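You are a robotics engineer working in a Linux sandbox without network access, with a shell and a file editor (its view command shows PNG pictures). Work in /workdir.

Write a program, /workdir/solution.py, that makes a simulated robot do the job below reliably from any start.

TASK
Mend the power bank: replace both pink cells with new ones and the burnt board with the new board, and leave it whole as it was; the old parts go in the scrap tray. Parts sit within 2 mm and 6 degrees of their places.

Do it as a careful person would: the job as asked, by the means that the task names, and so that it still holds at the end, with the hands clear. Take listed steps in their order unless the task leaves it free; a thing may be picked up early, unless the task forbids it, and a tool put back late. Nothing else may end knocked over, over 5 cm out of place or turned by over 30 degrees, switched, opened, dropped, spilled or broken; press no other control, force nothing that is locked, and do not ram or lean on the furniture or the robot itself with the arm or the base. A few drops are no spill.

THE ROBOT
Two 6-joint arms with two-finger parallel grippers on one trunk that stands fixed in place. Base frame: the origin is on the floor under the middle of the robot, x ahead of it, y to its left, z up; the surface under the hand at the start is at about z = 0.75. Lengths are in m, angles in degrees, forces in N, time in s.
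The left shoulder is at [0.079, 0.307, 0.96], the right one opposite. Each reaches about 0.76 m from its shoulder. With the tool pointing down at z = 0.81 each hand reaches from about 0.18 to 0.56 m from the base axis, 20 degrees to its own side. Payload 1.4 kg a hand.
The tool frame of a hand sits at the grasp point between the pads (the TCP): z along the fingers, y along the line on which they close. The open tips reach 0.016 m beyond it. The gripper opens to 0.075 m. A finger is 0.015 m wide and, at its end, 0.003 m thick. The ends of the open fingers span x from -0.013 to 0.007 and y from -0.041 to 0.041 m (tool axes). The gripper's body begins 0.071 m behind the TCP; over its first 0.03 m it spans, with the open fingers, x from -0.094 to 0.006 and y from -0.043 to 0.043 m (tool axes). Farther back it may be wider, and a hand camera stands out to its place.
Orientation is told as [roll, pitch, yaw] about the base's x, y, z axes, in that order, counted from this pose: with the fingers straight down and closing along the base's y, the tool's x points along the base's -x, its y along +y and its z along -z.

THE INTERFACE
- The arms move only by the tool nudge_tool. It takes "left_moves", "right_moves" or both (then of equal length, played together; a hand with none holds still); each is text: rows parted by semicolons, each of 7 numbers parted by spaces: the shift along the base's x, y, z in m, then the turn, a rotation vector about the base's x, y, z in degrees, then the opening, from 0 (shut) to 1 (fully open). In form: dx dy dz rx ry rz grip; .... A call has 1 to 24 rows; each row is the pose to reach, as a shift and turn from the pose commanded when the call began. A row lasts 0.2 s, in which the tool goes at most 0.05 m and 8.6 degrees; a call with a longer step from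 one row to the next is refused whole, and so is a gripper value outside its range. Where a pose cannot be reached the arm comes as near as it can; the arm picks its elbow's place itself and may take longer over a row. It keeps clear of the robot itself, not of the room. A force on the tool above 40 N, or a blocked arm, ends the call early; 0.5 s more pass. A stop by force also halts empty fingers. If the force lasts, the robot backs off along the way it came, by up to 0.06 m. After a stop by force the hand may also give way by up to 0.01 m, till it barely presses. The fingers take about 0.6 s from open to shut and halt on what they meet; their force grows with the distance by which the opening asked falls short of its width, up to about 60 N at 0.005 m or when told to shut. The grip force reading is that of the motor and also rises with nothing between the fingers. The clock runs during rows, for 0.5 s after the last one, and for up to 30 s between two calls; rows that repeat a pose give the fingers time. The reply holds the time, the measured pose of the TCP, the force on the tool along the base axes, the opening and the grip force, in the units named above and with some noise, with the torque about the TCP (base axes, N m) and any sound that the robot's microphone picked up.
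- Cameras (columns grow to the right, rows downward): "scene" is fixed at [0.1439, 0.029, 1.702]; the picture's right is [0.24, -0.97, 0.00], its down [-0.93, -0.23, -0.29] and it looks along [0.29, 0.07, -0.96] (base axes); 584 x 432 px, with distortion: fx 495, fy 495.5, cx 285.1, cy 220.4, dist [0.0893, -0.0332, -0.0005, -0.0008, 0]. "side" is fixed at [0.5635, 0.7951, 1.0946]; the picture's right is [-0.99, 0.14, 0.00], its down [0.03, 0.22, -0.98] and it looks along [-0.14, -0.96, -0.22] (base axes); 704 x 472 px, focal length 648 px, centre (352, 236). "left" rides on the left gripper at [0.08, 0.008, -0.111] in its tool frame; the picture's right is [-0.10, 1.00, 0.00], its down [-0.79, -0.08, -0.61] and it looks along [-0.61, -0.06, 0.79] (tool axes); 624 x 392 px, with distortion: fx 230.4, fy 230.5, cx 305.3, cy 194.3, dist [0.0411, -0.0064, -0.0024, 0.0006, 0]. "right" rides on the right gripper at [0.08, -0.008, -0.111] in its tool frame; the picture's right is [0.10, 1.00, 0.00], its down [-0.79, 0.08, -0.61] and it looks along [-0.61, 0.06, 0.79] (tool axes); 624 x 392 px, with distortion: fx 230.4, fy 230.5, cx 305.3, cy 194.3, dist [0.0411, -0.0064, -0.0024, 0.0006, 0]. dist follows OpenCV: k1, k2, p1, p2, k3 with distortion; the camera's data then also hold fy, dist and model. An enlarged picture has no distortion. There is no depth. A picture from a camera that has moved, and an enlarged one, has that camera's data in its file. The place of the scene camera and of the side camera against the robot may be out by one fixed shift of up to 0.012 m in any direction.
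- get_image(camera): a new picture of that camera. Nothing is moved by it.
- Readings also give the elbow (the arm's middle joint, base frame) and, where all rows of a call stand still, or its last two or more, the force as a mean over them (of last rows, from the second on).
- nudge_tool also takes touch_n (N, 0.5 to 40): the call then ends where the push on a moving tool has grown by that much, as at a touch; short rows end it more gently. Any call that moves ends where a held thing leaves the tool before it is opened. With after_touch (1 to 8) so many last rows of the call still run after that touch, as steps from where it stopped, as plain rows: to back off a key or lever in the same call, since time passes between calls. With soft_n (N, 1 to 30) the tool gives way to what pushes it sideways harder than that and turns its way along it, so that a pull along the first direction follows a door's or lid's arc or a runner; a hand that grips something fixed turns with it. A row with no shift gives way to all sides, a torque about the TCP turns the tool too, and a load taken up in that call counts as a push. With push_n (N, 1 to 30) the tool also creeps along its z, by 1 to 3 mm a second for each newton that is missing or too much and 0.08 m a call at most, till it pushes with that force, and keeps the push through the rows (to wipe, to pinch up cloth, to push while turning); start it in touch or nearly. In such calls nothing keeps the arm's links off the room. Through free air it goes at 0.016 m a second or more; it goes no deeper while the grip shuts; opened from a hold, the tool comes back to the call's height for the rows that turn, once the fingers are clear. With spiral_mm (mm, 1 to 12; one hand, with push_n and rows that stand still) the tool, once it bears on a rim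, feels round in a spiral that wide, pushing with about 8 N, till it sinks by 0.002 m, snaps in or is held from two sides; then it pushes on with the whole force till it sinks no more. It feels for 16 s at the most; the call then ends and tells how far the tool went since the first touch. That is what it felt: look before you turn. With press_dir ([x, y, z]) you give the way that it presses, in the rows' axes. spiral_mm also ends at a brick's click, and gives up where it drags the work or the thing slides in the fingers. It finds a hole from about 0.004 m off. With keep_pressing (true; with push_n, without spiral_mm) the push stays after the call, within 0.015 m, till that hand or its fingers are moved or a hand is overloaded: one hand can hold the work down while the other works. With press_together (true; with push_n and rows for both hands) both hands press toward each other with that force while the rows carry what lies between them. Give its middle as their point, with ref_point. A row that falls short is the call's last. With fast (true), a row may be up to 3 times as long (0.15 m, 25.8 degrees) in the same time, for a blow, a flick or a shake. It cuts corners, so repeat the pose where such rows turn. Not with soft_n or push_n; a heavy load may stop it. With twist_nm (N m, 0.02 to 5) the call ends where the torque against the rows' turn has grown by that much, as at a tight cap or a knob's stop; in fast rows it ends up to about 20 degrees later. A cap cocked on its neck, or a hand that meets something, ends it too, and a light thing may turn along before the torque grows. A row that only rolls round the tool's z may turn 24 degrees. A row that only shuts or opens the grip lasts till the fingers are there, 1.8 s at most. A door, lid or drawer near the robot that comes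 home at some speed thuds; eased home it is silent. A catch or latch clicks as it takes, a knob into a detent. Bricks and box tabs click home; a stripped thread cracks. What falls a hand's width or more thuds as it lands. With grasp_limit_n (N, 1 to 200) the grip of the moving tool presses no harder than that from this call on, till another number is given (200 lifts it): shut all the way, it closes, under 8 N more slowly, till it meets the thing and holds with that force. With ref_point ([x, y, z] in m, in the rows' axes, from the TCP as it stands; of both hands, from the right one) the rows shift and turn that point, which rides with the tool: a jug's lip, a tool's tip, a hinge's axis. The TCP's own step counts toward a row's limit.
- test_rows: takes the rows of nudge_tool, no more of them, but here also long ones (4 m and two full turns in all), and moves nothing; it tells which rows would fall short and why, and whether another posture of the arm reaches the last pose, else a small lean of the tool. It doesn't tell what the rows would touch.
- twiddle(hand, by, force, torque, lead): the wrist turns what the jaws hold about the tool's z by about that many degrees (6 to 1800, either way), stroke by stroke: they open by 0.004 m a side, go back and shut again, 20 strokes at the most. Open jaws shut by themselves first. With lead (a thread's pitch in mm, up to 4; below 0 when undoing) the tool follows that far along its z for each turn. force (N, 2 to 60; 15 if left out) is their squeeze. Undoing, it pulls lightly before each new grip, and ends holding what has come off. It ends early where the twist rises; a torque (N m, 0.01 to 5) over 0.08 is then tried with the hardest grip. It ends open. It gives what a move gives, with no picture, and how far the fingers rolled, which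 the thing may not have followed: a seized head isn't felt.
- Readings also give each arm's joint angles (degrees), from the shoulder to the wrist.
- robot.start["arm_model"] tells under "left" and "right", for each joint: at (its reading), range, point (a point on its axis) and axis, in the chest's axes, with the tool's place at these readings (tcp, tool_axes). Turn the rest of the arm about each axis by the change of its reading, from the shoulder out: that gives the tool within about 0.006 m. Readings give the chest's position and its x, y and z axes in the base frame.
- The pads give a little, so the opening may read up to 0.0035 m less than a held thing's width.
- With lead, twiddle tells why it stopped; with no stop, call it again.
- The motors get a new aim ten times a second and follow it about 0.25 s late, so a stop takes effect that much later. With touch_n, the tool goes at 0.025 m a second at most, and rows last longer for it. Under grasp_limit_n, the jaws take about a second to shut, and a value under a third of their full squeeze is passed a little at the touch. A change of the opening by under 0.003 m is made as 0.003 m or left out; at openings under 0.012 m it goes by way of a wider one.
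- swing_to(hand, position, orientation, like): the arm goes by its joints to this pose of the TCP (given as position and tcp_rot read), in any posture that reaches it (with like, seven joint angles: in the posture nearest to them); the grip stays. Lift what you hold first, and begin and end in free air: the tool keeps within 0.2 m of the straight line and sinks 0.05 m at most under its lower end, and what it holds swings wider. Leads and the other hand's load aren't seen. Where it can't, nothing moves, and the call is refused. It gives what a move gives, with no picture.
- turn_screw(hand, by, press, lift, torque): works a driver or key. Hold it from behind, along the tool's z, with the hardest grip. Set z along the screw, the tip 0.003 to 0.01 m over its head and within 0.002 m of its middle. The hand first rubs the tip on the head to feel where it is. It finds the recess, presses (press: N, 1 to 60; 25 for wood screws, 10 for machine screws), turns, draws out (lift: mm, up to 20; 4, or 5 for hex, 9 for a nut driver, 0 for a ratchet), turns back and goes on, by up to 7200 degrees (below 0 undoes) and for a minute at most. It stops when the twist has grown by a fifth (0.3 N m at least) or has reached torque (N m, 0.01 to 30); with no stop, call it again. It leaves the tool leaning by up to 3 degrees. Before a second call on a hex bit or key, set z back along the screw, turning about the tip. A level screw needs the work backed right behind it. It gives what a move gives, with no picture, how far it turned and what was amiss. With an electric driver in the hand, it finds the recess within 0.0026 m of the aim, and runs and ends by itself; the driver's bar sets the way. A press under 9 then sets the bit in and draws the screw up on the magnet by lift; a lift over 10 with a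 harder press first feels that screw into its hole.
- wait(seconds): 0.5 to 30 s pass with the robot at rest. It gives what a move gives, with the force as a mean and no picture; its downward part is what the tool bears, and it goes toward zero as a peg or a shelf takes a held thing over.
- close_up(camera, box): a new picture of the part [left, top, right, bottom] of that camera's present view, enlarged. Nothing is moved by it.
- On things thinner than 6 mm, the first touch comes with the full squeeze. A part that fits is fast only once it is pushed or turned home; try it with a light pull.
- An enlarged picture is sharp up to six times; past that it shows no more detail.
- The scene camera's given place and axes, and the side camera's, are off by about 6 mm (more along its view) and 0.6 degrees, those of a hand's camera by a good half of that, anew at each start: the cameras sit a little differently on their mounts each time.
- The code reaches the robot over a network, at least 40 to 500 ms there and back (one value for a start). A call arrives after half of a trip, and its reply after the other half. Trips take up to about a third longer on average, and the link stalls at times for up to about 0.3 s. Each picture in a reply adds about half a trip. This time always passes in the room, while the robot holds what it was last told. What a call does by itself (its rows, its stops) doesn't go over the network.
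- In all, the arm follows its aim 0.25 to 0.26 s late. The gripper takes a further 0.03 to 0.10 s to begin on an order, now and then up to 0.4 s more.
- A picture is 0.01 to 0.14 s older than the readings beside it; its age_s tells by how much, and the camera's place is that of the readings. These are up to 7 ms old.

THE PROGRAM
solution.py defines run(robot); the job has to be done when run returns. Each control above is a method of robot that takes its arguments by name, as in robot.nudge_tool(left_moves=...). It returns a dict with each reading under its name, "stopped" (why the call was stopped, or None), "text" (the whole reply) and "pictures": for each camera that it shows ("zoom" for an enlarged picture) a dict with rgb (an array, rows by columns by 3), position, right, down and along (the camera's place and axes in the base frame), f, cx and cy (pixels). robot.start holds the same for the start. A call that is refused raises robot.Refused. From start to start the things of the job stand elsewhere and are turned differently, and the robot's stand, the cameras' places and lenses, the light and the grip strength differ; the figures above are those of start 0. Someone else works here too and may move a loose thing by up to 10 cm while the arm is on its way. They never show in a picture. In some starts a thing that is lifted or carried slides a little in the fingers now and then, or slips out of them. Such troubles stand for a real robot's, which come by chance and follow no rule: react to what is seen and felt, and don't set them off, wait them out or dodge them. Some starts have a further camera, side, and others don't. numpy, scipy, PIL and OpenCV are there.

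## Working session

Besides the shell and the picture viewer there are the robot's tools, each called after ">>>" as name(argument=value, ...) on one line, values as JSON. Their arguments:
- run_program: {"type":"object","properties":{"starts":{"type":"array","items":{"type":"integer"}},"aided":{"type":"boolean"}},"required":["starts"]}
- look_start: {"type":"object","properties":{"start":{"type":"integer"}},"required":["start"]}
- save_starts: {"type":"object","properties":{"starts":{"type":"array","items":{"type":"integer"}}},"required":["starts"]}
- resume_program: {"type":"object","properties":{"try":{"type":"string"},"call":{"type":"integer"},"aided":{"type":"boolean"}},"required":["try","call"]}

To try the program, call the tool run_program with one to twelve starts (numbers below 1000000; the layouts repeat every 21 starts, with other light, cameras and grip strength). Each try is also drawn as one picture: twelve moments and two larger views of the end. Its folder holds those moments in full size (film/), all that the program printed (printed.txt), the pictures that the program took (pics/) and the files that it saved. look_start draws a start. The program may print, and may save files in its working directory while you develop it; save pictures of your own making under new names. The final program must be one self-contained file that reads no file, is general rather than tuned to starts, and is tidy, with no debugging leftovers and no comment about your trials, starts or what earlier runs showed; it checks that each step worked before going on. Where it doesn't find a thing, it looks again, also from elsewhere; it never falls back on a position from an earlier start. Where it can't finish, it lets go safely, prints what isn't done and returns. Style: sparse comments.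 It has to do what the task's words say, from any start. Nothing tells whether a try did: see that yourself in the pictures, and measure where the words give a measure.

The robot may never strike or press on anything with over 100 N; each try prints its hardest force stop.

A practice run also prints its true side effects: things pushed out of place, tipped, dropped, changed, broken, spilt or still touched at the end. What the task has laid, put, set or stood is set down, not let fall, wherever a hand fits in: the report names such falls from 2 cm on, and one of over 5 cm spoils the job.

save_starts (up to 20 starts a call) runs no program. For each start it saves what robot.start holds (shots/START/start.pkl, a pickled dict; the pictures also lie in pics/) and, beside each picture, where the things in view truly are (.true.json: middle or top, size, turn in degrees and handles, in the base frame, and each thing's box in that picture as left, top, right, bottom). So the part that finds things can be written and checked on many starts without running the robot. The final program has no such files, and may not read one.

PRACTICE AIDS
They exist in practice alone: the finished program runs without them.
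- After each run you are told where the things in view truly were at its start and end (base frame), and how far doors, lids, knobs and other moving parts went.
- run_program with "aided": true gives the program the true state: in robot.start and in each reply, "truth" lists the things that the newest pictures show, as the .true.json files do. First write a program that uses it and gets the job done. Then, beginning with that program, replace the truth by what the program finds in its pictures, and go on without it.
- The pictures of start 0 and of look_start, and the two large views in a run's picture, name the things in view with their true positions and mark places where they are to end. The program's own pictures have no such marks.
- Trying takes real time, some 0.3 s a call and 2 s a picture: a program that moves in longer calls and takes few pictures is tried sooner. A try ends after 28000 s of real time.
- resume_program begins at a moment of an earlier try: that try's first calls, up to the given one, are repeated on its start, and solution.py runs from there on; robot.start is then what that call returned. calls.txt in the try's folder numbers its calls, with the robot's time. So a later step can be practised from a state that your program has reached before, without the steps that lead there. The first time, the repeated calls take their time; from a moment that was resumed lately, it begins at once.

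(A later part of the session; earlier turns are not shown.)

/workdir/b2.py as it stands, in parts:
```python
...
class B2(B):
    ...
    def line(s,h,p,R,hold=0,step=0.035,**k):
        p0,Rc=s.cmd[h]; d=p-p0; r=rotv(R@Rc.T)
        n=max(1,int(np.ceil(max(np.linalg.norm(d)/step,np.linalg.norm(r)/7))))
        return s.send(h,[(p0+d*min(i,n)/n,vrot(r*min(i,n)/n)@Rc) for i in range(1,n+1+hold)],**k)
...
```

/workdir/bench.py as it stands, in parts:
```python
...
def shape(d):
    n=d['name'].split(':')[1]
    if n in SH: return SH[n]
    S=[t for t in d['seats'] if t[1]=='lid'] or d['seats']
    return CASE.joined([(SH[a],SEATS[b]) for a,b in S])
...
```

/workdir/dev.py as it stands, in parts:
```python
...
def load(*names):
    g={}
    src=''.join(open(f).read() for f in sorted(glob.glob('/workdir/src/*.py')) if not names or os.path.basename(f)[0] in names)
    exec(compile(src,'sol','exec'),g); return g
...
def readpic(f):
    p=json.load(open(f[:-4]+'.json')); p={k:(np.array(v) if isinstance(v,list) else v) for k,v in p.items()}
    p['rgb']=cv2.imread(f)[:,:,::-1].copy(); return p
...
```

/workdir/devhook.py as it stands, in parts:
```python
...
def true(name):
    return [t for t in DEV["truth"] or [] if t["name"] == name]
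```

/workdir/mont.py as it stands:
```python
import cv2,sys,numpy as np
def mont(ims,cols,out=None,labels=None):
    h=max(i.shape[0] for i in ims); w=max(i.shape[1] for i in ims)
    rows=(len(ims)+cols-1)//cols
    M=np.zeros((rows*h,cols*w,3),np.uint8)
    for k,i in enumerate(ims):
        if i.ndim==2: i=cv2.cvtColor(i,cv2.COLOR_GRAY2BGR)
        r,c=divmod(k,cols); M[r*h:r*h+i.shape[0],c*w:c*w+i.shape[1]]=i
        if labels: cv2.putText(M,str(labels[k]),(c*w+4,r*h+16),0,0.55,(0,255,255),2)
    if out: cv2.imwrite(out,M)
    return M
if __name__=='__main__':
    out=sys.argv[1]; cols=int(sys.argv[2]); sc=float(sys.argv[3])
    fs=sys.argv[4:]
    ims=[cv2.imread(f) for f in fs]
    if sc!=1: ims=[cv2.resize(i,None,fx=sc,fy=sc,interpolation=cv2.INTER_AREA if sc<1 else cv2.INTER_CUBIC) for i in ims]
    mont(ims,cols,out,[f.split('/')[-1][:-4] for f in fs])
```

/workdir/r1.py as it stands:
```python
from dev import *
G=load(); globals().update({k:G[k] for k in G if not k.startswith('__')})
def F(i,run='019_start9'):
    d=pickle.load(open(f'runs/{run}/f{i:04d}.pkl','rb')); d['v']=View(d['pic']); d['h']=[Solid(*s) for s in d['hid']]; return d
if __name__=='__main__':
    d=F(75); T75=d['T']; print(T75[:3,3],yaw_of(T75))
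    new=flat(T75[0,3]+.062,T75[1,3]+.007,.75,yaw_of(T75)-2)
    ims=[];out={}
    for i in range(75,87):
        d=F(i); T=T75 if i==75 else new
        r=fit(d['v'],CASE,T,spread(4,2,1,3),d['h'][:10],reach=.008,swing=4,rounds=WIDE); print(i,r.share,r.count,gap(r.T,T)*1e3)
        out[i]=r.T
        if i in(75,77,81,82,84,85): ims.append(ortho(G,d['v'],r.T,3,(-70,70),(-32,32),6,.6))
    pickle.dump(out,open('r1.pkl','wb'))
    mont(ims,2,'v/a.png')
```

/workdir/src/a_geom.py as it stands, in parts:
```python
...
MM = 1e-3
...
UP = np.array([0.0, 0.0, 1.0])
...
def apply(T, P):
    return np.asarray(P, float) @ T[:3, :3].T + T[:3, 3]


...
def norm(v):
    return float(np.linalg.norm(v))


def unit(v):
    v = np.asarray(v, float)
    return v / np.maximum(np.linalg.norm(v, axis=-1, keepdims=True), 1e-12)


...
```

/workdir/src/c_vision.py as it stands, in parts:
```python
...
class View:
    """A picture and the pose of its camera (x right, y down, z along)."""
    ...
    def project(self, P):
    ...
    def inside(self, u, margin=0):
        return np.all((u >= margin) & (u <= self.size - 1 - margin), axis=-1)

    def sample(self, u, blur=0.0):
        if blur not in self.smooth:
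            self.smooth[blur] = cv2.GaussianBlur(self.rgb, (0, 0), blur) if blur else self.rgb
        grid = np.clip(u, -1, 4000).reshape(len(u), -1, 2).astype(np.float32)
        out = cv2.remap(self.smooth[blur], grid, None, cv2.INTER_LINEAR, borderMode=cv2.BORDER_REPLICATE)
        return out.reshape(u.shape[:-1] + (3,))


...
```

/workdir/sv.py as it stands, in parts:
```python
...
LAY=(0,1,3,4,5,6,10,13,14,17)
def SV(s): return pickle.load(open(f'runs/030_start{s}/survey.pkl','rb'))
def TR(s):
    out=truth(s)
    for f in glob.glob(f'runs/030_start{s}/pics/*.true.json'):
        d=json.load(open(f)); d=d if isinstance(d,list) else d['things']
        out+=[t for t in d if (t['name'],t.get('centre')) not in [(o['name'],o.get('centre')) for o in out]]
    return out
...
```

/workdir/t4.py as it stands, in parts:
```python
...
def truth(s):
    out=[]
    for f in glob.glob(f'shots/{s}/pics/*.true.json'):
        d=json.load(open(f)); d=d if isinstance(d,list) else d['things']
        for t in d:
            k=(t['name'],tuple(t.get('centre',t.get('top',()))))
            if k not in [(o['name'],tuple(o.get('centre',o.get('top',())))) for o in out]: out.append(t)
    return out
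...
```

```bash
cd /workdir && ls runs | tr '\n' ' '; ls runs/029_start9 | head; ls runs/028_start9/*.py; python3 - <<'E'
from t4 import truth
for s in (0,):
    for t in truth(s): print({k:v for k,v in t.items() if k!='box'})
E
```

```text
002_start0 003_start0 004_start0 005_start9 006_start9 007_start9 008_start9 009_start10 010_start10 011_start9 012_start18 012_start9 013_start11 013_start18 013_start2 013_start9 014_start18 014_start9 015_start18 015_start9 016_start18 017_start9 018_start9 019_start9 020_start9 021_start9 022_start9 023_start9 024_start9 025_start9 026_start9 027_start9 028_start9 029_start9 030_start0 030_start1 030_start10 030_start13 030_start14 030_start17 030_start3 030_start4 030_start5 030_start6 calls.txt
f0001.jpg
f0001.pkl
f0002.jpg
f0002.pkl
f0003.jpg
f0003.pkl
f0004.jpg
f0004.pkl
f0005.jpg
runs/028_start9/solution.py
{'name': 'power bank case', 'centre': [0.455, -0.157, 0.763], 'size': [0.132, 0.058, 0.027], 'yaw': -107.0, 'tilt': 0, 'foot_top_z': [0.75, 0.777]}
{'name': 'new board', 'centre': [0.521, 0.118, 0.766], 'size': [0.022, 0.046, 0.008], 'yaw': -146.0, 'tilt': 0, 'foot_top_z': [0.762, 0.77]}
{'name': 'new green cell', 'centre': [0.629, 0.052, 0.759], 'size': [0.065, 0.018, 0.018], 'yaw': 116.0, 'tilt': 0, 'foot_top_z': [0.75, 0.768]}
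{'name': 'new green cell', 'centre': [0.519, -0.003, 0.759], 'size': [0.065, 0.018, 0.018], 'yaw': 127.0, 'tilt': 0, 'foot_top_z': [0.75, 0.768]}
{'name': 'white power bank lid', 'centre': [0.46, -0.144, 0.768], 'size': [0.104, 0.058, 0.018], 'yaw': -107.0, 'tilt': 0, 'foot_top_z': [0.759, 0.777]}
{'name': 'burnt board', 'centre': [0.471, -0.108, 0.763], 'size': [0.022, 0.046, 0.008], 'yaw': -107.0, 'tilt': 0, 'foot_top_z': [0.759, 0.767]}
{'name': 'scrap tray', 'top': [0.368, -0.04, 0.754], 'size': [0.092, 0.116], 'yaw': -66.0}
{'name': 'large water bottle', 'centre': [0.366, -0.395, 0.907], 'size': [0.086, 0.083, 0.315], 'yaw': -95.0, 'tilt': 0, 'foot_top_z': [0.75, 1.065]}
{'name': 'red scrap tray', 'centre': [0.368, -0.04, 0.765], 'size': [0.1, 0.125, 0.03], 'yaw': -66.0, 'tilt': 0, 'foot_top_z': [0.75, 0.78]}
{'name': 'clear swing hood', 'centre': [0.474, -0.575, 0.943], 'handles': [[0.452, -0.553, 0.908]], 'moves': 'turns', 'axis': [0.71, 0.71, 0.0], 'pivot': [0.477, -0.578, 0.928], 'now': -0.0, 'shut_open': [0.0, 72.0]}
{'name': 'white glue spreader', 'centre': [0.629, -0.29, 0.753], 'size': [0.111, 0.011, 0.006], 'yaw': -127.0, 'tilt': 0, 'foot_top_z': [0.75, 0.756]}
{'name': 'blue swing-hood box', 'centre': [0.482, -0.583, 0.912], 'size': [0.073, 0.078, 0.044], 'yaw': -135.0, 'tilt': 0, 'foot_top_z': [0.89, 0.934]}
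{'name': 'tall black gift box lid', 'centre': [0.563, -0.543, 0.946], 'size': [0.077, 0.133, 0.016], 'yaw': -135.0, 'tilt': 0, 'foot_top_z': [0.938, 0.954]}
{'name': 'tall black gift box', 'centre': [0.563, -0.543, 0.92], 'size': [0.069, 0.125, 0.06], 'yaw': -135.0, 'tilt': 0, 'foot_top_z': [0.89, 0.95]}
{'name': 'warmer switch', 'centre': [0.637, -0.051, 0.783], 'handles': [[0.635, -0.049, 0.783]], 'moves': 'slides', 'axis': [-0.71, -0.71, 0.0], 'now': -0.0, 'shut_open': [0.0, 0.016]}
{'name': 'white spares tray', 'centre': [0.547, 0.15, 0.756], 'size': [0.13, 0.13, 0.013], 'yaw': -146.0, 'tilt': 0, 'foot_top_z': [0.75, 0.763]}
```

View /workdir/start0/pics/000_scene.png

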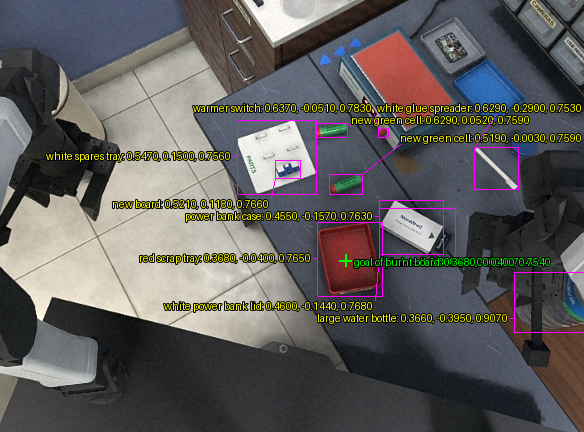

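```bash
cd /workdir && sed -n '/^def true(name)/,$p' runs/029_start9/solution.py; python3 t4.py; cat dev.py
```

```text
def true(name):
    return [t for t in DEV["truth"] or [] if t["name"] == name]
def tool(x,y,z,tilt,yaw=0):
    T=turn(2,yaw)@turn(1,tilt)@DOWN; T[:3,3]=np.array([x,y,z])*MM-T[:3,:3]@[0,0,TIP*MM]; return T
def go(a,T): a.ramp([ik(a.hand,T)[0]-a.error])
def find(s,name,shape,z,k=0,near=None):
    ts=true(name)
    if near is not None: ts=sorted(ts,key=lambda t:norm(np.array(t['centre'][:2])-near))
    t=ts[k]; th=Thing(name,shape); s.note(th,flat(*t['centre'][:2],z,t['yaw']),sigmas(3,1,1,3)); return th
def pick(s,L,th,rel,op):
    L.grip(op); G=lambda z:shifted(s.where(th)@rel,UP*z*MM)
    go(L,G(70)); s.look(L.hand,th,2); L.move(G(32)); s.look(L.hand,th)
    for z in (24,17,11,7,4,2,0):
        L.creep(G(z))
        if z in(17,7): s.look(L.hand,th)
    print(' at grasp',gap(L.T,G(0))*S6)
    L.grip(0); print('grip',L.width); th.taken(L,nudged(inv(rel),gap(inv(L.T)@s.where(th),inv(rel))*[1,0,1,0,1,0])); L.move(shifted(L.T,UP*.04))
    a=th.in_hand; s.measure_held(s.snap(L.hand,apply(s.where(th),th.shape.corners),.004),th); print('in hand moved',gap(th.in_hand,a)*S6)
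def off(s,th,seat): return gap(inv(s.where(s.case))@s.where(th),SEATS[seat])*S6
def tell(name):
    c=true('power bank case')[0]; C=flat(*c['centre'][:2],TABLE,c['yaw'])
    print('TRUE',c['centre'],c['yaw'],[((apply(inv(C),t['centre'])*1e3).round(0),t['yaw']-c['yaw'],t['tilt']) for t in true(name)])
def insert(s,L,th,seat,zs,looks,d=(0,0,0)):
    goal=lambda z:s.where(s.case)@shifted(SEATS[seat],UP*z*MM+np.array(d)*MM)@inv(th.in_hand)
    go(L,goal(60)); s.look(L.hand,s.case,2); L.move(goal(zs[0]+6)); s.look(L.hand,s.case)
    for z in zs:
        L.creep(goal(z))
        if z in looks: s.look(L.hand,s.case)
        print('  at',z,off(s,th,seat),L.force)
    q=L.joints; s.link.heard=''
    for f in (6,12,18,25):
        L.press(-f*UP); print('  pressed',f,off(s,th,seat),L.force,DEV['calls'])
        if 'snap' in s.link.heard: break
    L.press(-2*UP); L.relax(); print('  eased',off(s,th,seat)); s.look(L.hand,s.case); print('  looked',off(s,th,seat))
    rel=th.in_hand
    L.grip(L.width+9); th.seat=seat; th.arm=None; L.load=None
    s.look(L.hand,s.case); G=lambda z:s.where(s.case)@shifted(SEATS[seat],UP*z*MM)@inv(rel); print('  opened',gap(L.T,G(0))*S6)
    L.move(G(5)); print('  rise',gap(L.T,G(5))*S6); L.move(G(40)); s.look(L.hand,s.case,1); tell(th.name)
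def run(robot):
    s=Sight(robot); DEV['keep']=1; L,R=s.arms['left'],s.arms['right']
    for a in(L,R): a.settle()
    go(R,pose((.25,-.35,.95))@DOWN); s.snap('scene')
    t=true('power bank case')[0]; s.note(s.case,flat(*t['centre'][:2],TABLE,t['yaw']),sigmas(3,.2,.1,2))
    B=find(s,'new board',NEW_BOARD,.762); c1=find(s,'pink cell',OLD_CELL,.759,0,(.33,.05)); c2=find(s,'pink cell',OLD_CELL,.759,0,(.52,.1))
    K=find(s,'yellow cell clip',CLIP,.768); D=find(s,'white power bank lid',LID,.75)
    s.see_fingers(L); L.grip(25); s.see_fingers(L); L.grip(75)
    s.look('scene',s.case); C=lambda:s.where(s.case)
    for rel in(tool(-20,0,100,-30),tool(20,0,90,-30,20),tool(0,0,60,-30)): go(L,C()@rel); s.look('left',s.case)
    pick(s,L,B,tool(1,0,4.4,-28),56)
    insert(s,L,B,'board',(24,18,13,9,6,3,0,-2),(18,9)); print('CALLS',DEV['calls'])
0 case [(0.455, -0.157, -107.0)] board [(0.521, 0.118, -146.0)] cells [(0.629, 0.052, 116.0), (0.519, -0.003, 127.0)] scrap [(0.368, -0.04, -66.0)] bottle [(0.366, -0.395)]
1 case [(0.493, 0.057, -110.0)] board [(0.467, 0.175, -90.0)] cells [(0.404, -0.022, -117.0), (0.518, 0.341, -25.0)] scrap [(0.517, -0.083, 92.0)] bottle []
2 case [(0.376, -0.005, -123.0)] board [(0.374, 0.157, -112.0)] cells [(0.463, 0.18, -121.0), (0.494, 0.058, -37.0)] scrap [(0.355, -0.165, -90.0)] bottle [(0.588, -0.321)]
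3 case [(0.305, 0.038, -100.0)] board [(0.377, 0.202, -112.0)] cells [(0.367, 0.317, 39.0), (0.452, 0.077, -78.0)] scrap [(0.305, -0.115, -90.0)] bottle [(0.538, -0.271)]
4 case [(0.473, -0.01, -79.0)] board [(0.477, 0.146, -85.0)] cells [(0.387, 0.316, 132.0), (0.401, 0.153, 162.0)] scrap [(0.612, -0.086, -46.0)] bottle []
5 case [(0.444, -0.125, 178.0)] board [(0.527, 0.183, -131.0)] cells [(0.582, 0.08, 164.0), (0.632, 0.134, -23.0)] scrap [(0.392, 0.08, -154.0)] bottle [(0.366, -0.325)]
6 case [(0.523, -0.149, -100.0)] board [(0.62, 0.11, -144.0)] cells [(0.469, 0.116, -133.0), (0.618, -0.069, -55.0)] scrap [(0.426, -0.041, 126.0)] bottle [(0.436, -0.325)]
7 case [(0.364, -0.06, -72.0)] board [(0.394, 0.13, -86.0)] cells [(0.585, -0.128, -151.0), (0.268, 0.153, 97.0)] scrap [(0.355, -0.215, -90.0)] bottle [(0.588, -0.371)]
8 case [(0.383, -0.085, -144.0)] board [(0.375, 0.048, -90.0)] cells [(0.482, 0.102, -25.0), (0.402, 0.265, 160.0)] scrap [(0.535, -0.17, -172.0)] bottle [(0.638, -0.371)]
9 case [(0.412, -0.057, -92.0)] board [(0.439, 0.094, -70.0)] cells [(0.559, -0.13, 34.0), (0.282, 0.107, -116.0)] scrap [(0.405, -0.215, -90.0)] bottle [(0.638, -0.371)]
10 case [(0.461, -0.065, -79.0)] board [(0.495, 0.056, -83.0)] cells [(0.597, 0.2, 167.0), (0.606, 0.088, -60.0)] scrap [(0.635, -0.092, -38.0)] bottle []
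11 case [(0.329, -0.01, -128.0)] board [(0.38, 0.169, -79.0)] cells [(0.416, 0.331, 14.0), (0.498, 0.155, 67.0)] scrap [(0.507, -0.031, -107.0)] bottle [(0.588, -0.271)]
12 case [(0.364, -0.078, -129.0)] board [(0.407, 0.101, -85.0)] cells [(0.494, 0.02, -173.0), (0.484, 0.197, -49.0)] scrap [(0.526, -0.109, 128.0)] bottle [(0.638, -0.371)]
13 case [(0.503, -0.114, -154.0)] board [(0.487, 0.141, -142.0)] cells [(0.556, 0.063, 62.0), (0.582, 0.296, -47.0)] scrap [(0.354, -0.037, 50.0)] bottle [(0.366, -0.325)]
14 case [(0.486, -0.126, -108.0)] board [(0.356, 0.023, -88.0)] cells [(0.253, -0.158, -65.0), (0.32, -0.055, 174.0)] scrap [(0.305, -0.265, -90.0)] bottle [(0.538, -0.421)]
15 case [(0.342, 0.027, -131.0)] board [(0.427, 0.14, -89.0)] cells [(0.505, -0.012, -37.0), (0.282, 0.271, -120.0)] scrap [(0.355, -0.115, -90.0)] bottle [(0.588, -0.271)]
16 case [(0.328, -0.071, -116.0)] board [(0.369, 0.133, -92.0)] cells [(0.465, 0.132, 110.0), (0.226, 0.059, 35.0)] scrap [(0.305, -0.215, -90.0)] bottle [(0.538, -0.371)]
17 case [(0.55, 0.118, -47.0)] board [(0.489, 0.03, -45.0)] cells [(0.342, 0.031, -42.0), (0.675, 0.042, -68.0)] scrap [] bottle []
18 case [(0.378, 0.004, -54.0)] board [(0.367, 0.125, -90.0)] cells [(0.464, 0.232, -93.0), (0.276, 0.294, -132.0)] scrap [(0.355, -0.165, -90.0)] bottle [(0.588, -0.321)]
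19 case [(0.45, -0.155, -103.0)] board [(0.282, 0.0, -115.0)] cells [(0.338, -0.097, 164.0), (0.302, 0.243, -30.0)] scrap [(0.305, -0.215, -90.0)] bottle [(0.538, -0.371)]
{'screen warmer', 'ultrasonic bath', 'scrap tray', 'white power bank lid', 'tall black gift box lid', 'new board', 'bath lid', 'white glue spreader', 'new green cell', 'blue swing-hood box', 'large water bottle', 'burnt board', 'blue opening pick', 'red scrap tray', 'grey tool pot', 'power bank case', 'white spares tray', 'water-damaged green board', 'antistatic brush', 'clear beaker', 'kitchen scale tare button', 'blue bottle cap', 'warmer switch', 'clear swing hood', 'bath start key', 'kitchen scale', 'tall black gift box'}
import sys,glob,os,json,pickle
def load(*names):
    g={}
    src=''.join(open(f).read() for f in sorted(glob.glob('/workdir/src/*.py')) if not names or os.path.basename(f)[0] in names)
    exec(compile(src,'sol','exec'),g); return g
import numpy as np, cv2
np.set_printoptions(precision=2,suppress=True,linewidth=170)
from mont import mont
def readpic(f):
    p=json.load(open(f[:-4]+'.json')); p={k:(np.array(v) if isinstance(v,list) else v) for k,v in p.items()}
    p['rgb']=cv2.imread(f)[:,:,::-1].copy(); return p
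def draw(G,view,items,sc=2,gam=1):
    im=np.clip(view.rgb[:,:,::-1],0,255); im=(255*(im/255)**gam).astype(np.uint8)
    im=cv2.resize(im,None,fx=sc,fy=sc,interpolation=cv2.INTER_CUBIC)
    for shape,T,hid in items:
        rows=shape.outline(view,T,hid)
        if not len(rows): continue
        n,found,clear=G['find_edges'](view,T,rows,2.5)
        u=view.project(G['apply'](T,rows[:,:3])); miss=np.abs((n*(found-u)).sum(1))
        for a,m,c in zip(u,miss,clear):
            cv2.circle(im,tuple(np.round(((a+.5)*sc-.5)*8).astype(int)),8,(0,255,0) if m<1.3 and c>.3 else (255,0,255),-1,cv2.LINE_AA,3)
    return im
def bundle(G,make,x0,sig,obs,poses,priors,widths=(6,4,2.5,2.5),verbose=True):
    """make(x,k)->Shape for obs k; obs=[(view,pose index,hidden)]; poses refined too."""
    ed=G['edge']; counts={}; state={'i':0,'k':0}
    def edge2(a,b,out,colour,step=2.0,weight=1.0):
        L=np.linalg.norm(np.array(a,float)-b); key=(state['k'],state['i']); state['i']+=1
        n=counts.setdefault(key,max(1,int(L/step)))
        return ed(a,b,out,colour,L/(n+.5),weight)
    def mk(x,k):
        state['i']=0; state['k']=k; G['edge']=edge2
        try: return make(x,k)
        finally: G['edge']=ed
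    x=np.array(x0,float); x0=x.copy(); sig=np.array(sig,float)*np.ones(len(x)); poses=list(poses); P0=list(poses); n=len(x)
    ap,inv=G['apply'],G['inv']
    for w in widths:
        N=n+6*len(poses); H=np.zeros((N,N)); g=np.zeros(N); tot=[]
        for k,(v,j,hid) in enumerate(obs):
            T=poses[j]; sh=mk(x,k); eye=ap(inv(T),v.eye)
            allr=lambda s:s.rows(eye,v.f[0])
            A=allr(sh); rows=sh.outline(v,T,hid)
            if len(rows)<5: continue
            idx=[np.argmin(np.abs(A[:,:9]-r[:9]).sum(1)) for r in rows]
            nn,found,clear=G['find_edges'](v,T,rows,w)
            u=v.project(ap(T,rows[:,:3])); miss=(nn*(found-u)).sum(1)
            J=np.zeros((len(rows),N))
            for i in range(n):
                xx=x.copy(); xx[i]+=1e-3; B=allr(mk(xx,k))
                if len(B)==len(A): J[:,i]=(nn*(v.project(ap(T,B[idx,:3]))-u)).sum(1)/1e-3
            J[:,n+6*j:n+6*j+6]=np.einsum('ni,nij->nj',nn,G['pixel_motion'](v,T,rows))
            W=clear/(1+(miss/(w*.45))**2)**2
            H+=(J*W[:,None]).T@J; g+=J.T@(W*miss); tot+=list(miss[clear>.3])
        H[:n,:n]+=np.diag(1/sig**2); g[:n]+=(x0-x)/sig**2
        for j in range(len(poses)):
            s=slice(n+6*j,n+6*j+6); H[s,s]+=priors[j]; g[s]+=priors[j]@G['gap'](P0[j],poses[j])
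        d=np.linalg.solve(H,g); x+=d[:n]; poses=[G['nudged'](T,d[n+6*j:n+6*j+6]) for j,T in enumerate(poses)]
        if verbose: print('w',w,'median miss %.2f'%np.median(np.abs(tot)),len(tot))
    return x,np.sqrt(np.diag(np.linalg.inv(H)))[:n],poses
def ortho(G,v,T,z,xs,ys,sc=8,gam=.5,grid=5,plane='xy'):
    a,b=np.meshgrid(np.arange(xs[0],xs[1],1/sc),np.arange(ys[1],ys[0],-1/sc))
    P=np.stack({'xy':[a,b,0*a+z],'yz':[0*a+z,a,b],'xz':[a,0*a+z,b]}[plane],-1)*1e-3
    im=v.sample(v.project(G['apply'](T,P)))[:,:,::-1]; im=np.ascontiguousarray((255*(im/255)**gam).astype(np.uint8))
    for x in range(int(np.ceil(xs[0]/grid))*grid,int(xs[1]),grid):
        for y in range(int(np.ceil(ys[0]/grid))*grid,int(ys[1]),grid):
            cv2.circle(im,(int((x-xs[0])*sc),int((ys[1]-y)*sc)),1,(255,255,0),-1)
            if y==int(np.ceil(ys[0]/grid))*grid and x%10==0: cv2.putText(im,str(x),(int((x-xs[0])*sc)-8,im.shape[0]-3),0,.45,(0,255,255))
            if x==int(np.ceil(xs[0]/grid))*grid and y%10==0: cv2.putText(im,str(y),(1,int((ys[1]-y)*sc)+4),0,.45,(0,255,255))
    return im
```

View /workdir/v/a.png

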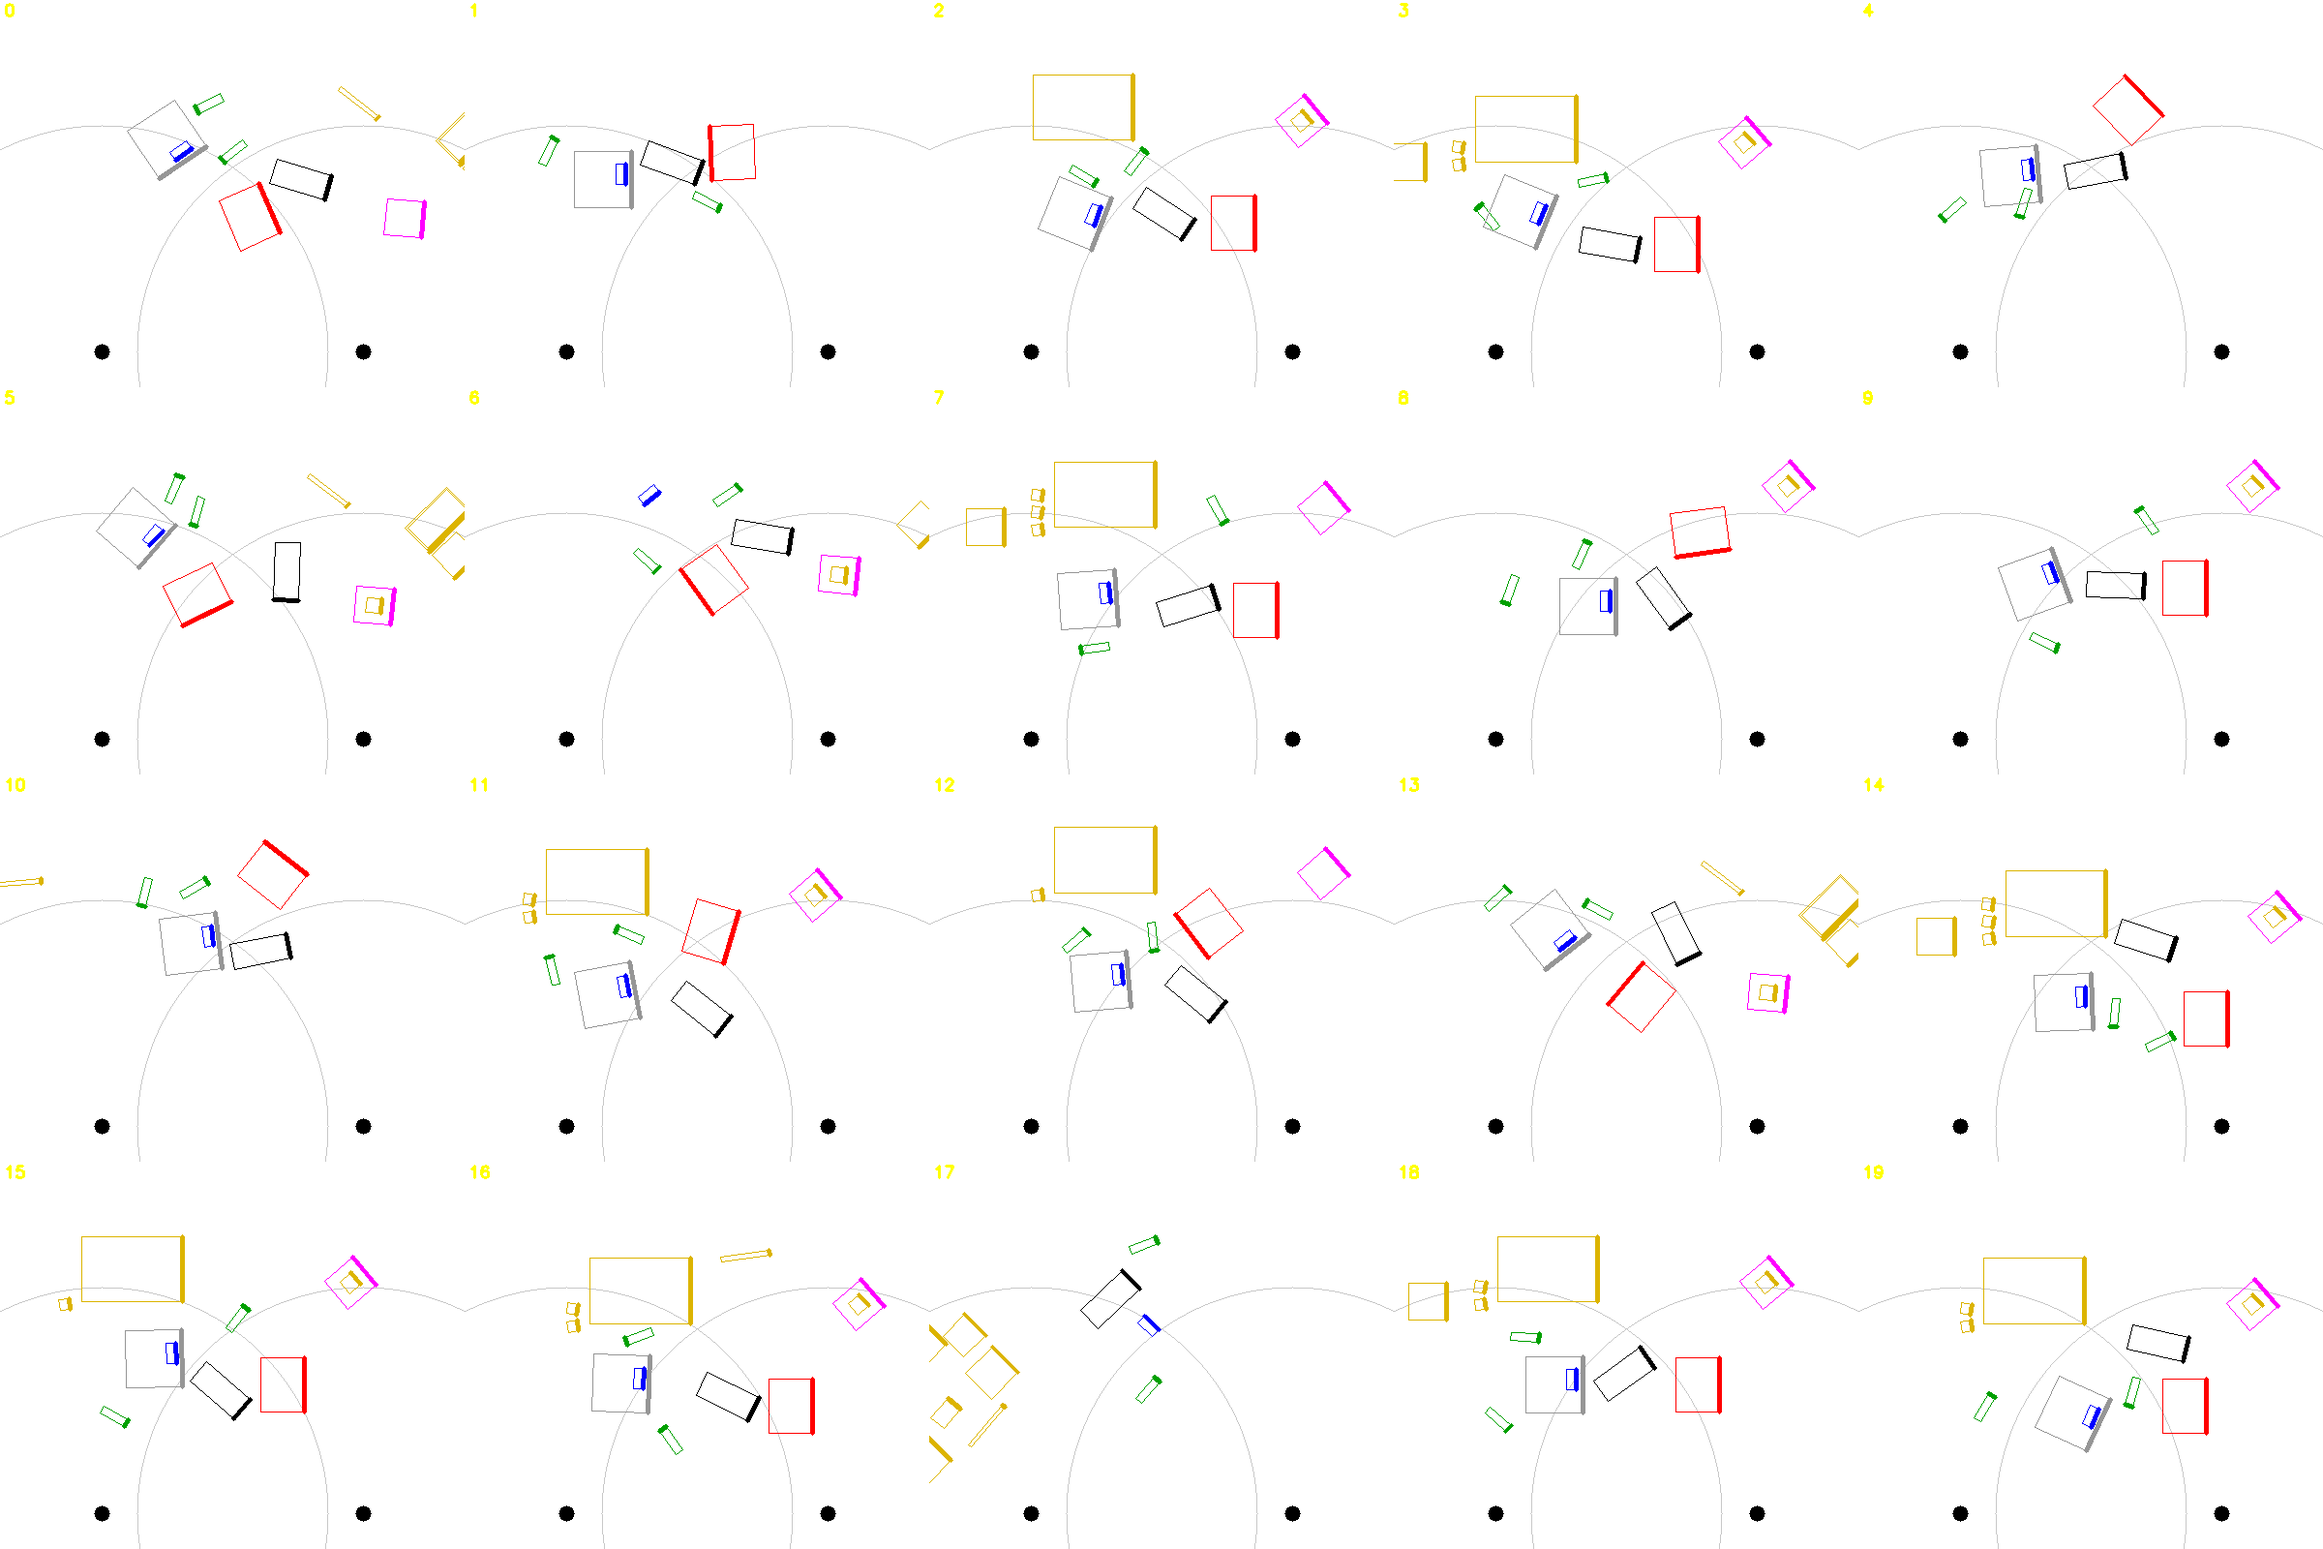

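```bash
cd /workdir && cat > c1.py <<'E'
from sv import *
def feats(im):
    l=np.log(im+6); return np.stack([l[...,0]-l[...,1],l[...,2]-l[...,1],l.mean(-1)],-1)
def matref(v):
    xs=np.arange(.25,.65,.004); ys=np.arange(-.3,.3,.004); X,Y=np.meshgrid(xs,ys,indexing='ij'); u=v.project(np.stack([X,Y,0*X+.75],-1)); f=feats(v.sample(u,1.))[v.inside(u)]
    sel=f[f[:,2]<np.percentile(f[:,2],70)]; m=np.median(sel,0)
    for r in(.1,.05,.04): k=np.linalg.norm(sel[:,:2]-m[:2],axis=-1)<r; m=np.median(sel[k],0)
    return m
sc={'new green cell':lambda f:np.minimum(-f[:,0],-f[:,1]),'new board':lambda f:f[:,1]-f[:,0],'red scrap tray':lambda f:f[:,0],'white power bank lid':lambda f:f[:,2],'white spares tray':lambda f:f[:,2],'pink cell':lambda f:f[:,0]+f[:,1]+f[:,2],'yellow cell clip':lambda f:-f[:,1],'burnt board':lambda f:f[:,0]-f[:,1],'screen warmer':lambda f:f[:,0]}
def stat(v,T,tag):
    m=matref(v); out=[]
    for t in T:
        if t['name'] in sc:
            r=max(t['size'][:2])/2+.005; g=np.arange(-r,r,.002); X,Y=np.meshgrid(g,g); u=v.project(np.stack([X+t['centre'][0],Y+t['centre'][1],0*X+t['centre'][2]],-1))
            f=feats(v.sample(u,.7)).reshape(-1,3)-m; n=int(t['size'][0]*t['size'][1]/4e-6*(.25 if 'board' in t['name'] else .5)); k=np.argsort(-sc[t['name']](f))[:n]
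            R.setdefault(t['name'],[]).append(np.median(f[k],0))
R={}
for s in LAY: stat(View(SV(s)['scene']['pic']),[t for t in TR(s) if t['name']!='burnt board'],s)
for f in sorted(glob.glob('runs/02[0-9]_start9/pics/*scene.png'))[-4:]:
    d=json.load(open(f[:-4]+'.true.json')) if os.path.exists(f[:-4]+'.true.json') else []; d=d if isinstance(d,list) else d['things']
    stat(View(readpic(f)),[t for t in d if t['name'] in('pink cell','yellow cell clip','burnt board')],f)
for k,v in R.items(): v=np.array(v); print(k,len(v),'min',v.min(0),'med',np.median(v,0),'max',v.max(0))
E
python3 c1.py; ls runs/029_start9/pics | head -20
```

```text
new board 10 min [-0.44  0.17 -0.75] med [-0.19  0.3   0.06] max [-0.06  0.45  0.23]
new green cell 20 min [-1.04 -0.66 -0.22] med [-0.86 -0.62  0.1 ] max [-0.72 -0.56  0.32]
white power bank lid 10 min [ 0.05 -0.13  0.71] med [ 0.06 -0.12  0.94] max [ 0.07 -0.12  1.04]
red scrap tray 9 min [ 1.   -0.16 -0.49] med [ 1.07 -0.15 -0.33] max [ 1.11 -0.14 -0.02]
white spares tray 8 min [ 0.05 -0.15  0.69] med [ 0.07 -0.14  1.05] max [ 0.08 -0.14  1.2 ]
screen warmer 2 min [ 0.8  -0.26  0.33] med [ 0.81 -0.26  0.35] max [ 0.82 -0.26  0.37]
269_scene.json
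269_scene.png
270_left.json
270_left.png
271_right.json
271_right.png
275_scene.json
275_scene.png
276_zoom.json
276_zoom.png
278_zoom.json
278_zoom.png
280_zoom.json
280_zoom.png
283_zoom.json
283_zoom.png
285_zoom.json
285_zoom.png
287_zoom.json
287_zoom.png
```

```bash
cd /workdir && cat > c2.py <<'E'
from sv import *
ims=[]
for s,cam in((0,'scene'),(14,'scene'),(17,'scene'),(0,'right0'),(17,'left0'),(17,'right1')):
    im=SV(s)[cam]['pic']['rgb'][:,:,::-1]; ims.append(cv2.resize(im,(640,int(640*im.shape[0]/im.shape[1]))))
mont(ims,3,'v/a.png')
def feats(im):
    l=np.log(im+6); return np.stack([l[...,0]-l[...,1],l[...,2]-l[...,1],l.mean(-1)],-1)
import re
for run in('019_start9','028_start9'):
  for f in sorted(glob.glob(f'runs/{run}/f*.pkl')):
    d=F(int(f[-8:-4]),run); n=d['name'].split(':')[-1]
    pts={'c1':[(x,0,9) for x in range(-25,20,5)],'pink cell':[(x,0,9) for x in range(-25,20,5)],'clip':[(0,y,13.9) for y in range(-20,21,5)],'yellow cell clip':[(0,y,13.9) for y in range(-20,21,5)],'b':[(7,y,1.8) for y in(-19,-15,-11,11,15,19)],'new board':[(7,y,1.8) for y in(-19,-15,-11,11,15,19)]}.get(n)
    if pts and 'held' not in d['name']:
        v=d['v']; print(run,d['name'],np.median(feats(v.sample(v.project(apply(d['T'],np.array(pts)*MM))[None],1.))[0],0))
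E
python3 c2.py
```

```text
019_start9 measure:clip [ 0.26 -0.67  4.77]
019_start9 measure:b [ 0.08 -0.34  4.03]
019_start9 measure:c1 [0.29 0.11 4.48]
028_start9 measure:pink cell [0.11 0.03 5.13]
028_start9 measure:pink cell [0.21 0.09 4.86]
028_start9 measure:pink cell [0.27 0.1  4.58]
028_start9 measure:pink cell [0.22 0.07 4.52]
028_start9 measure:pink cell [0.06 0.02 5.43]
028_start9 measure:pink cell [0.14 0.04 5.07]
028_start9 measure:pink cell [0.19 0.05 4.93]
028_start9 measure:pink cell [0.19 0.02 4.8 ]
028_start9 measure:new board [ 0.02 -0.1   5.16]
028_start9 measure:new board [ 0.01 -0.1   5.2 ]
028_start9 measure:new board [ 0.01 -0.11  5.19]
028_start9 measure:new board [ 0.01 -0.11  5.15]
028_start9 measure:yellow cell clip [ 0.28 -1.18  4.32]
028_start9 measure:yellow cell clip [ 0.26 -1.16  4.05]
028_start9 measure:yellow cell clip [ 0.25 -1.    4.11]
028_start9 measure:yellow cell clip [ 0.24 -0.94  4.19]
```

View /workdir/v/a.png

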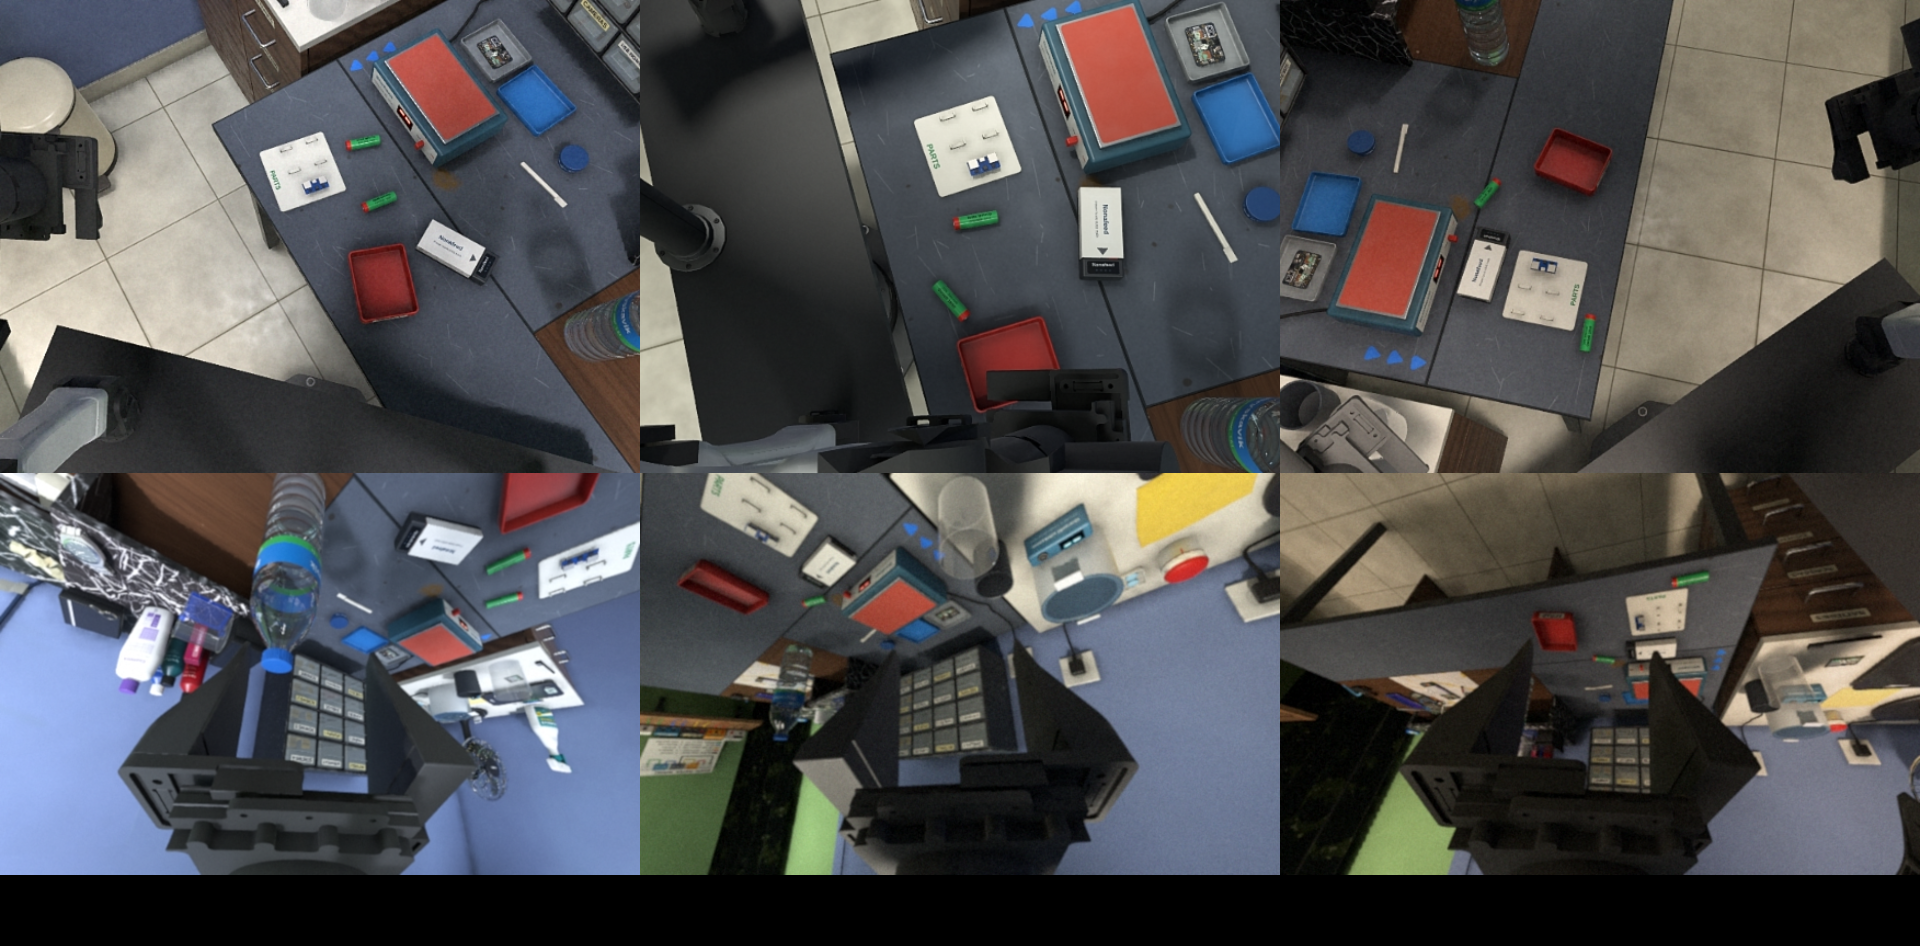

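```bash
cd /workdir && cat > c3.py <<'E'
from sv import *
ims=[]
for s in LAY:
    T=[t for t in TR(s) if t['name']=='large water bottle']; d=SV(s)
    if not T: print(s,'none'); continue
    c=np.array(T[0]['centre']); print(s,c)
    for cam in('scene','right0','right1','left1'):
        v=View(d[cam]['pic']); e=unit((v.eye-c)*[1,1,0]); side=np.cross(UP,e)
        Y,Z=np.meshgrid(np.arange(-.08,.08,.0015),np.arange(1.1,.75,-.0015)); P=c*[1,1,0]+Y[...,None]*side+Z[...,None]*UP+.035*e
        u=v.project(P); im=(v.sample(u)*v.inside(u)[...,None])[:,:,::-1].astype(np.uint8).copy()
        for z in(.85,.9,.95,1.,1.05): cv2.line(im,(0,int((1.1-z)/.0015)),(8,int((1.1-z)/.0015)),(0,255,255))
        ims.append(im)
mont(ims,16,'v/a.png')
E
python3 c3.py
```

```text
0 [ 0.37 -0.4   0.91]
1 none
3 [ 0.54 -0.27  0.91]
4 none
5 [ 0.37 -0.33  0.91]
6 [ 0.44 -0.33  0.91]
10 none
13 [ 0.37 -0.33  0.91]
14 [ 0.54 -0.42  0.91]
17 none
```

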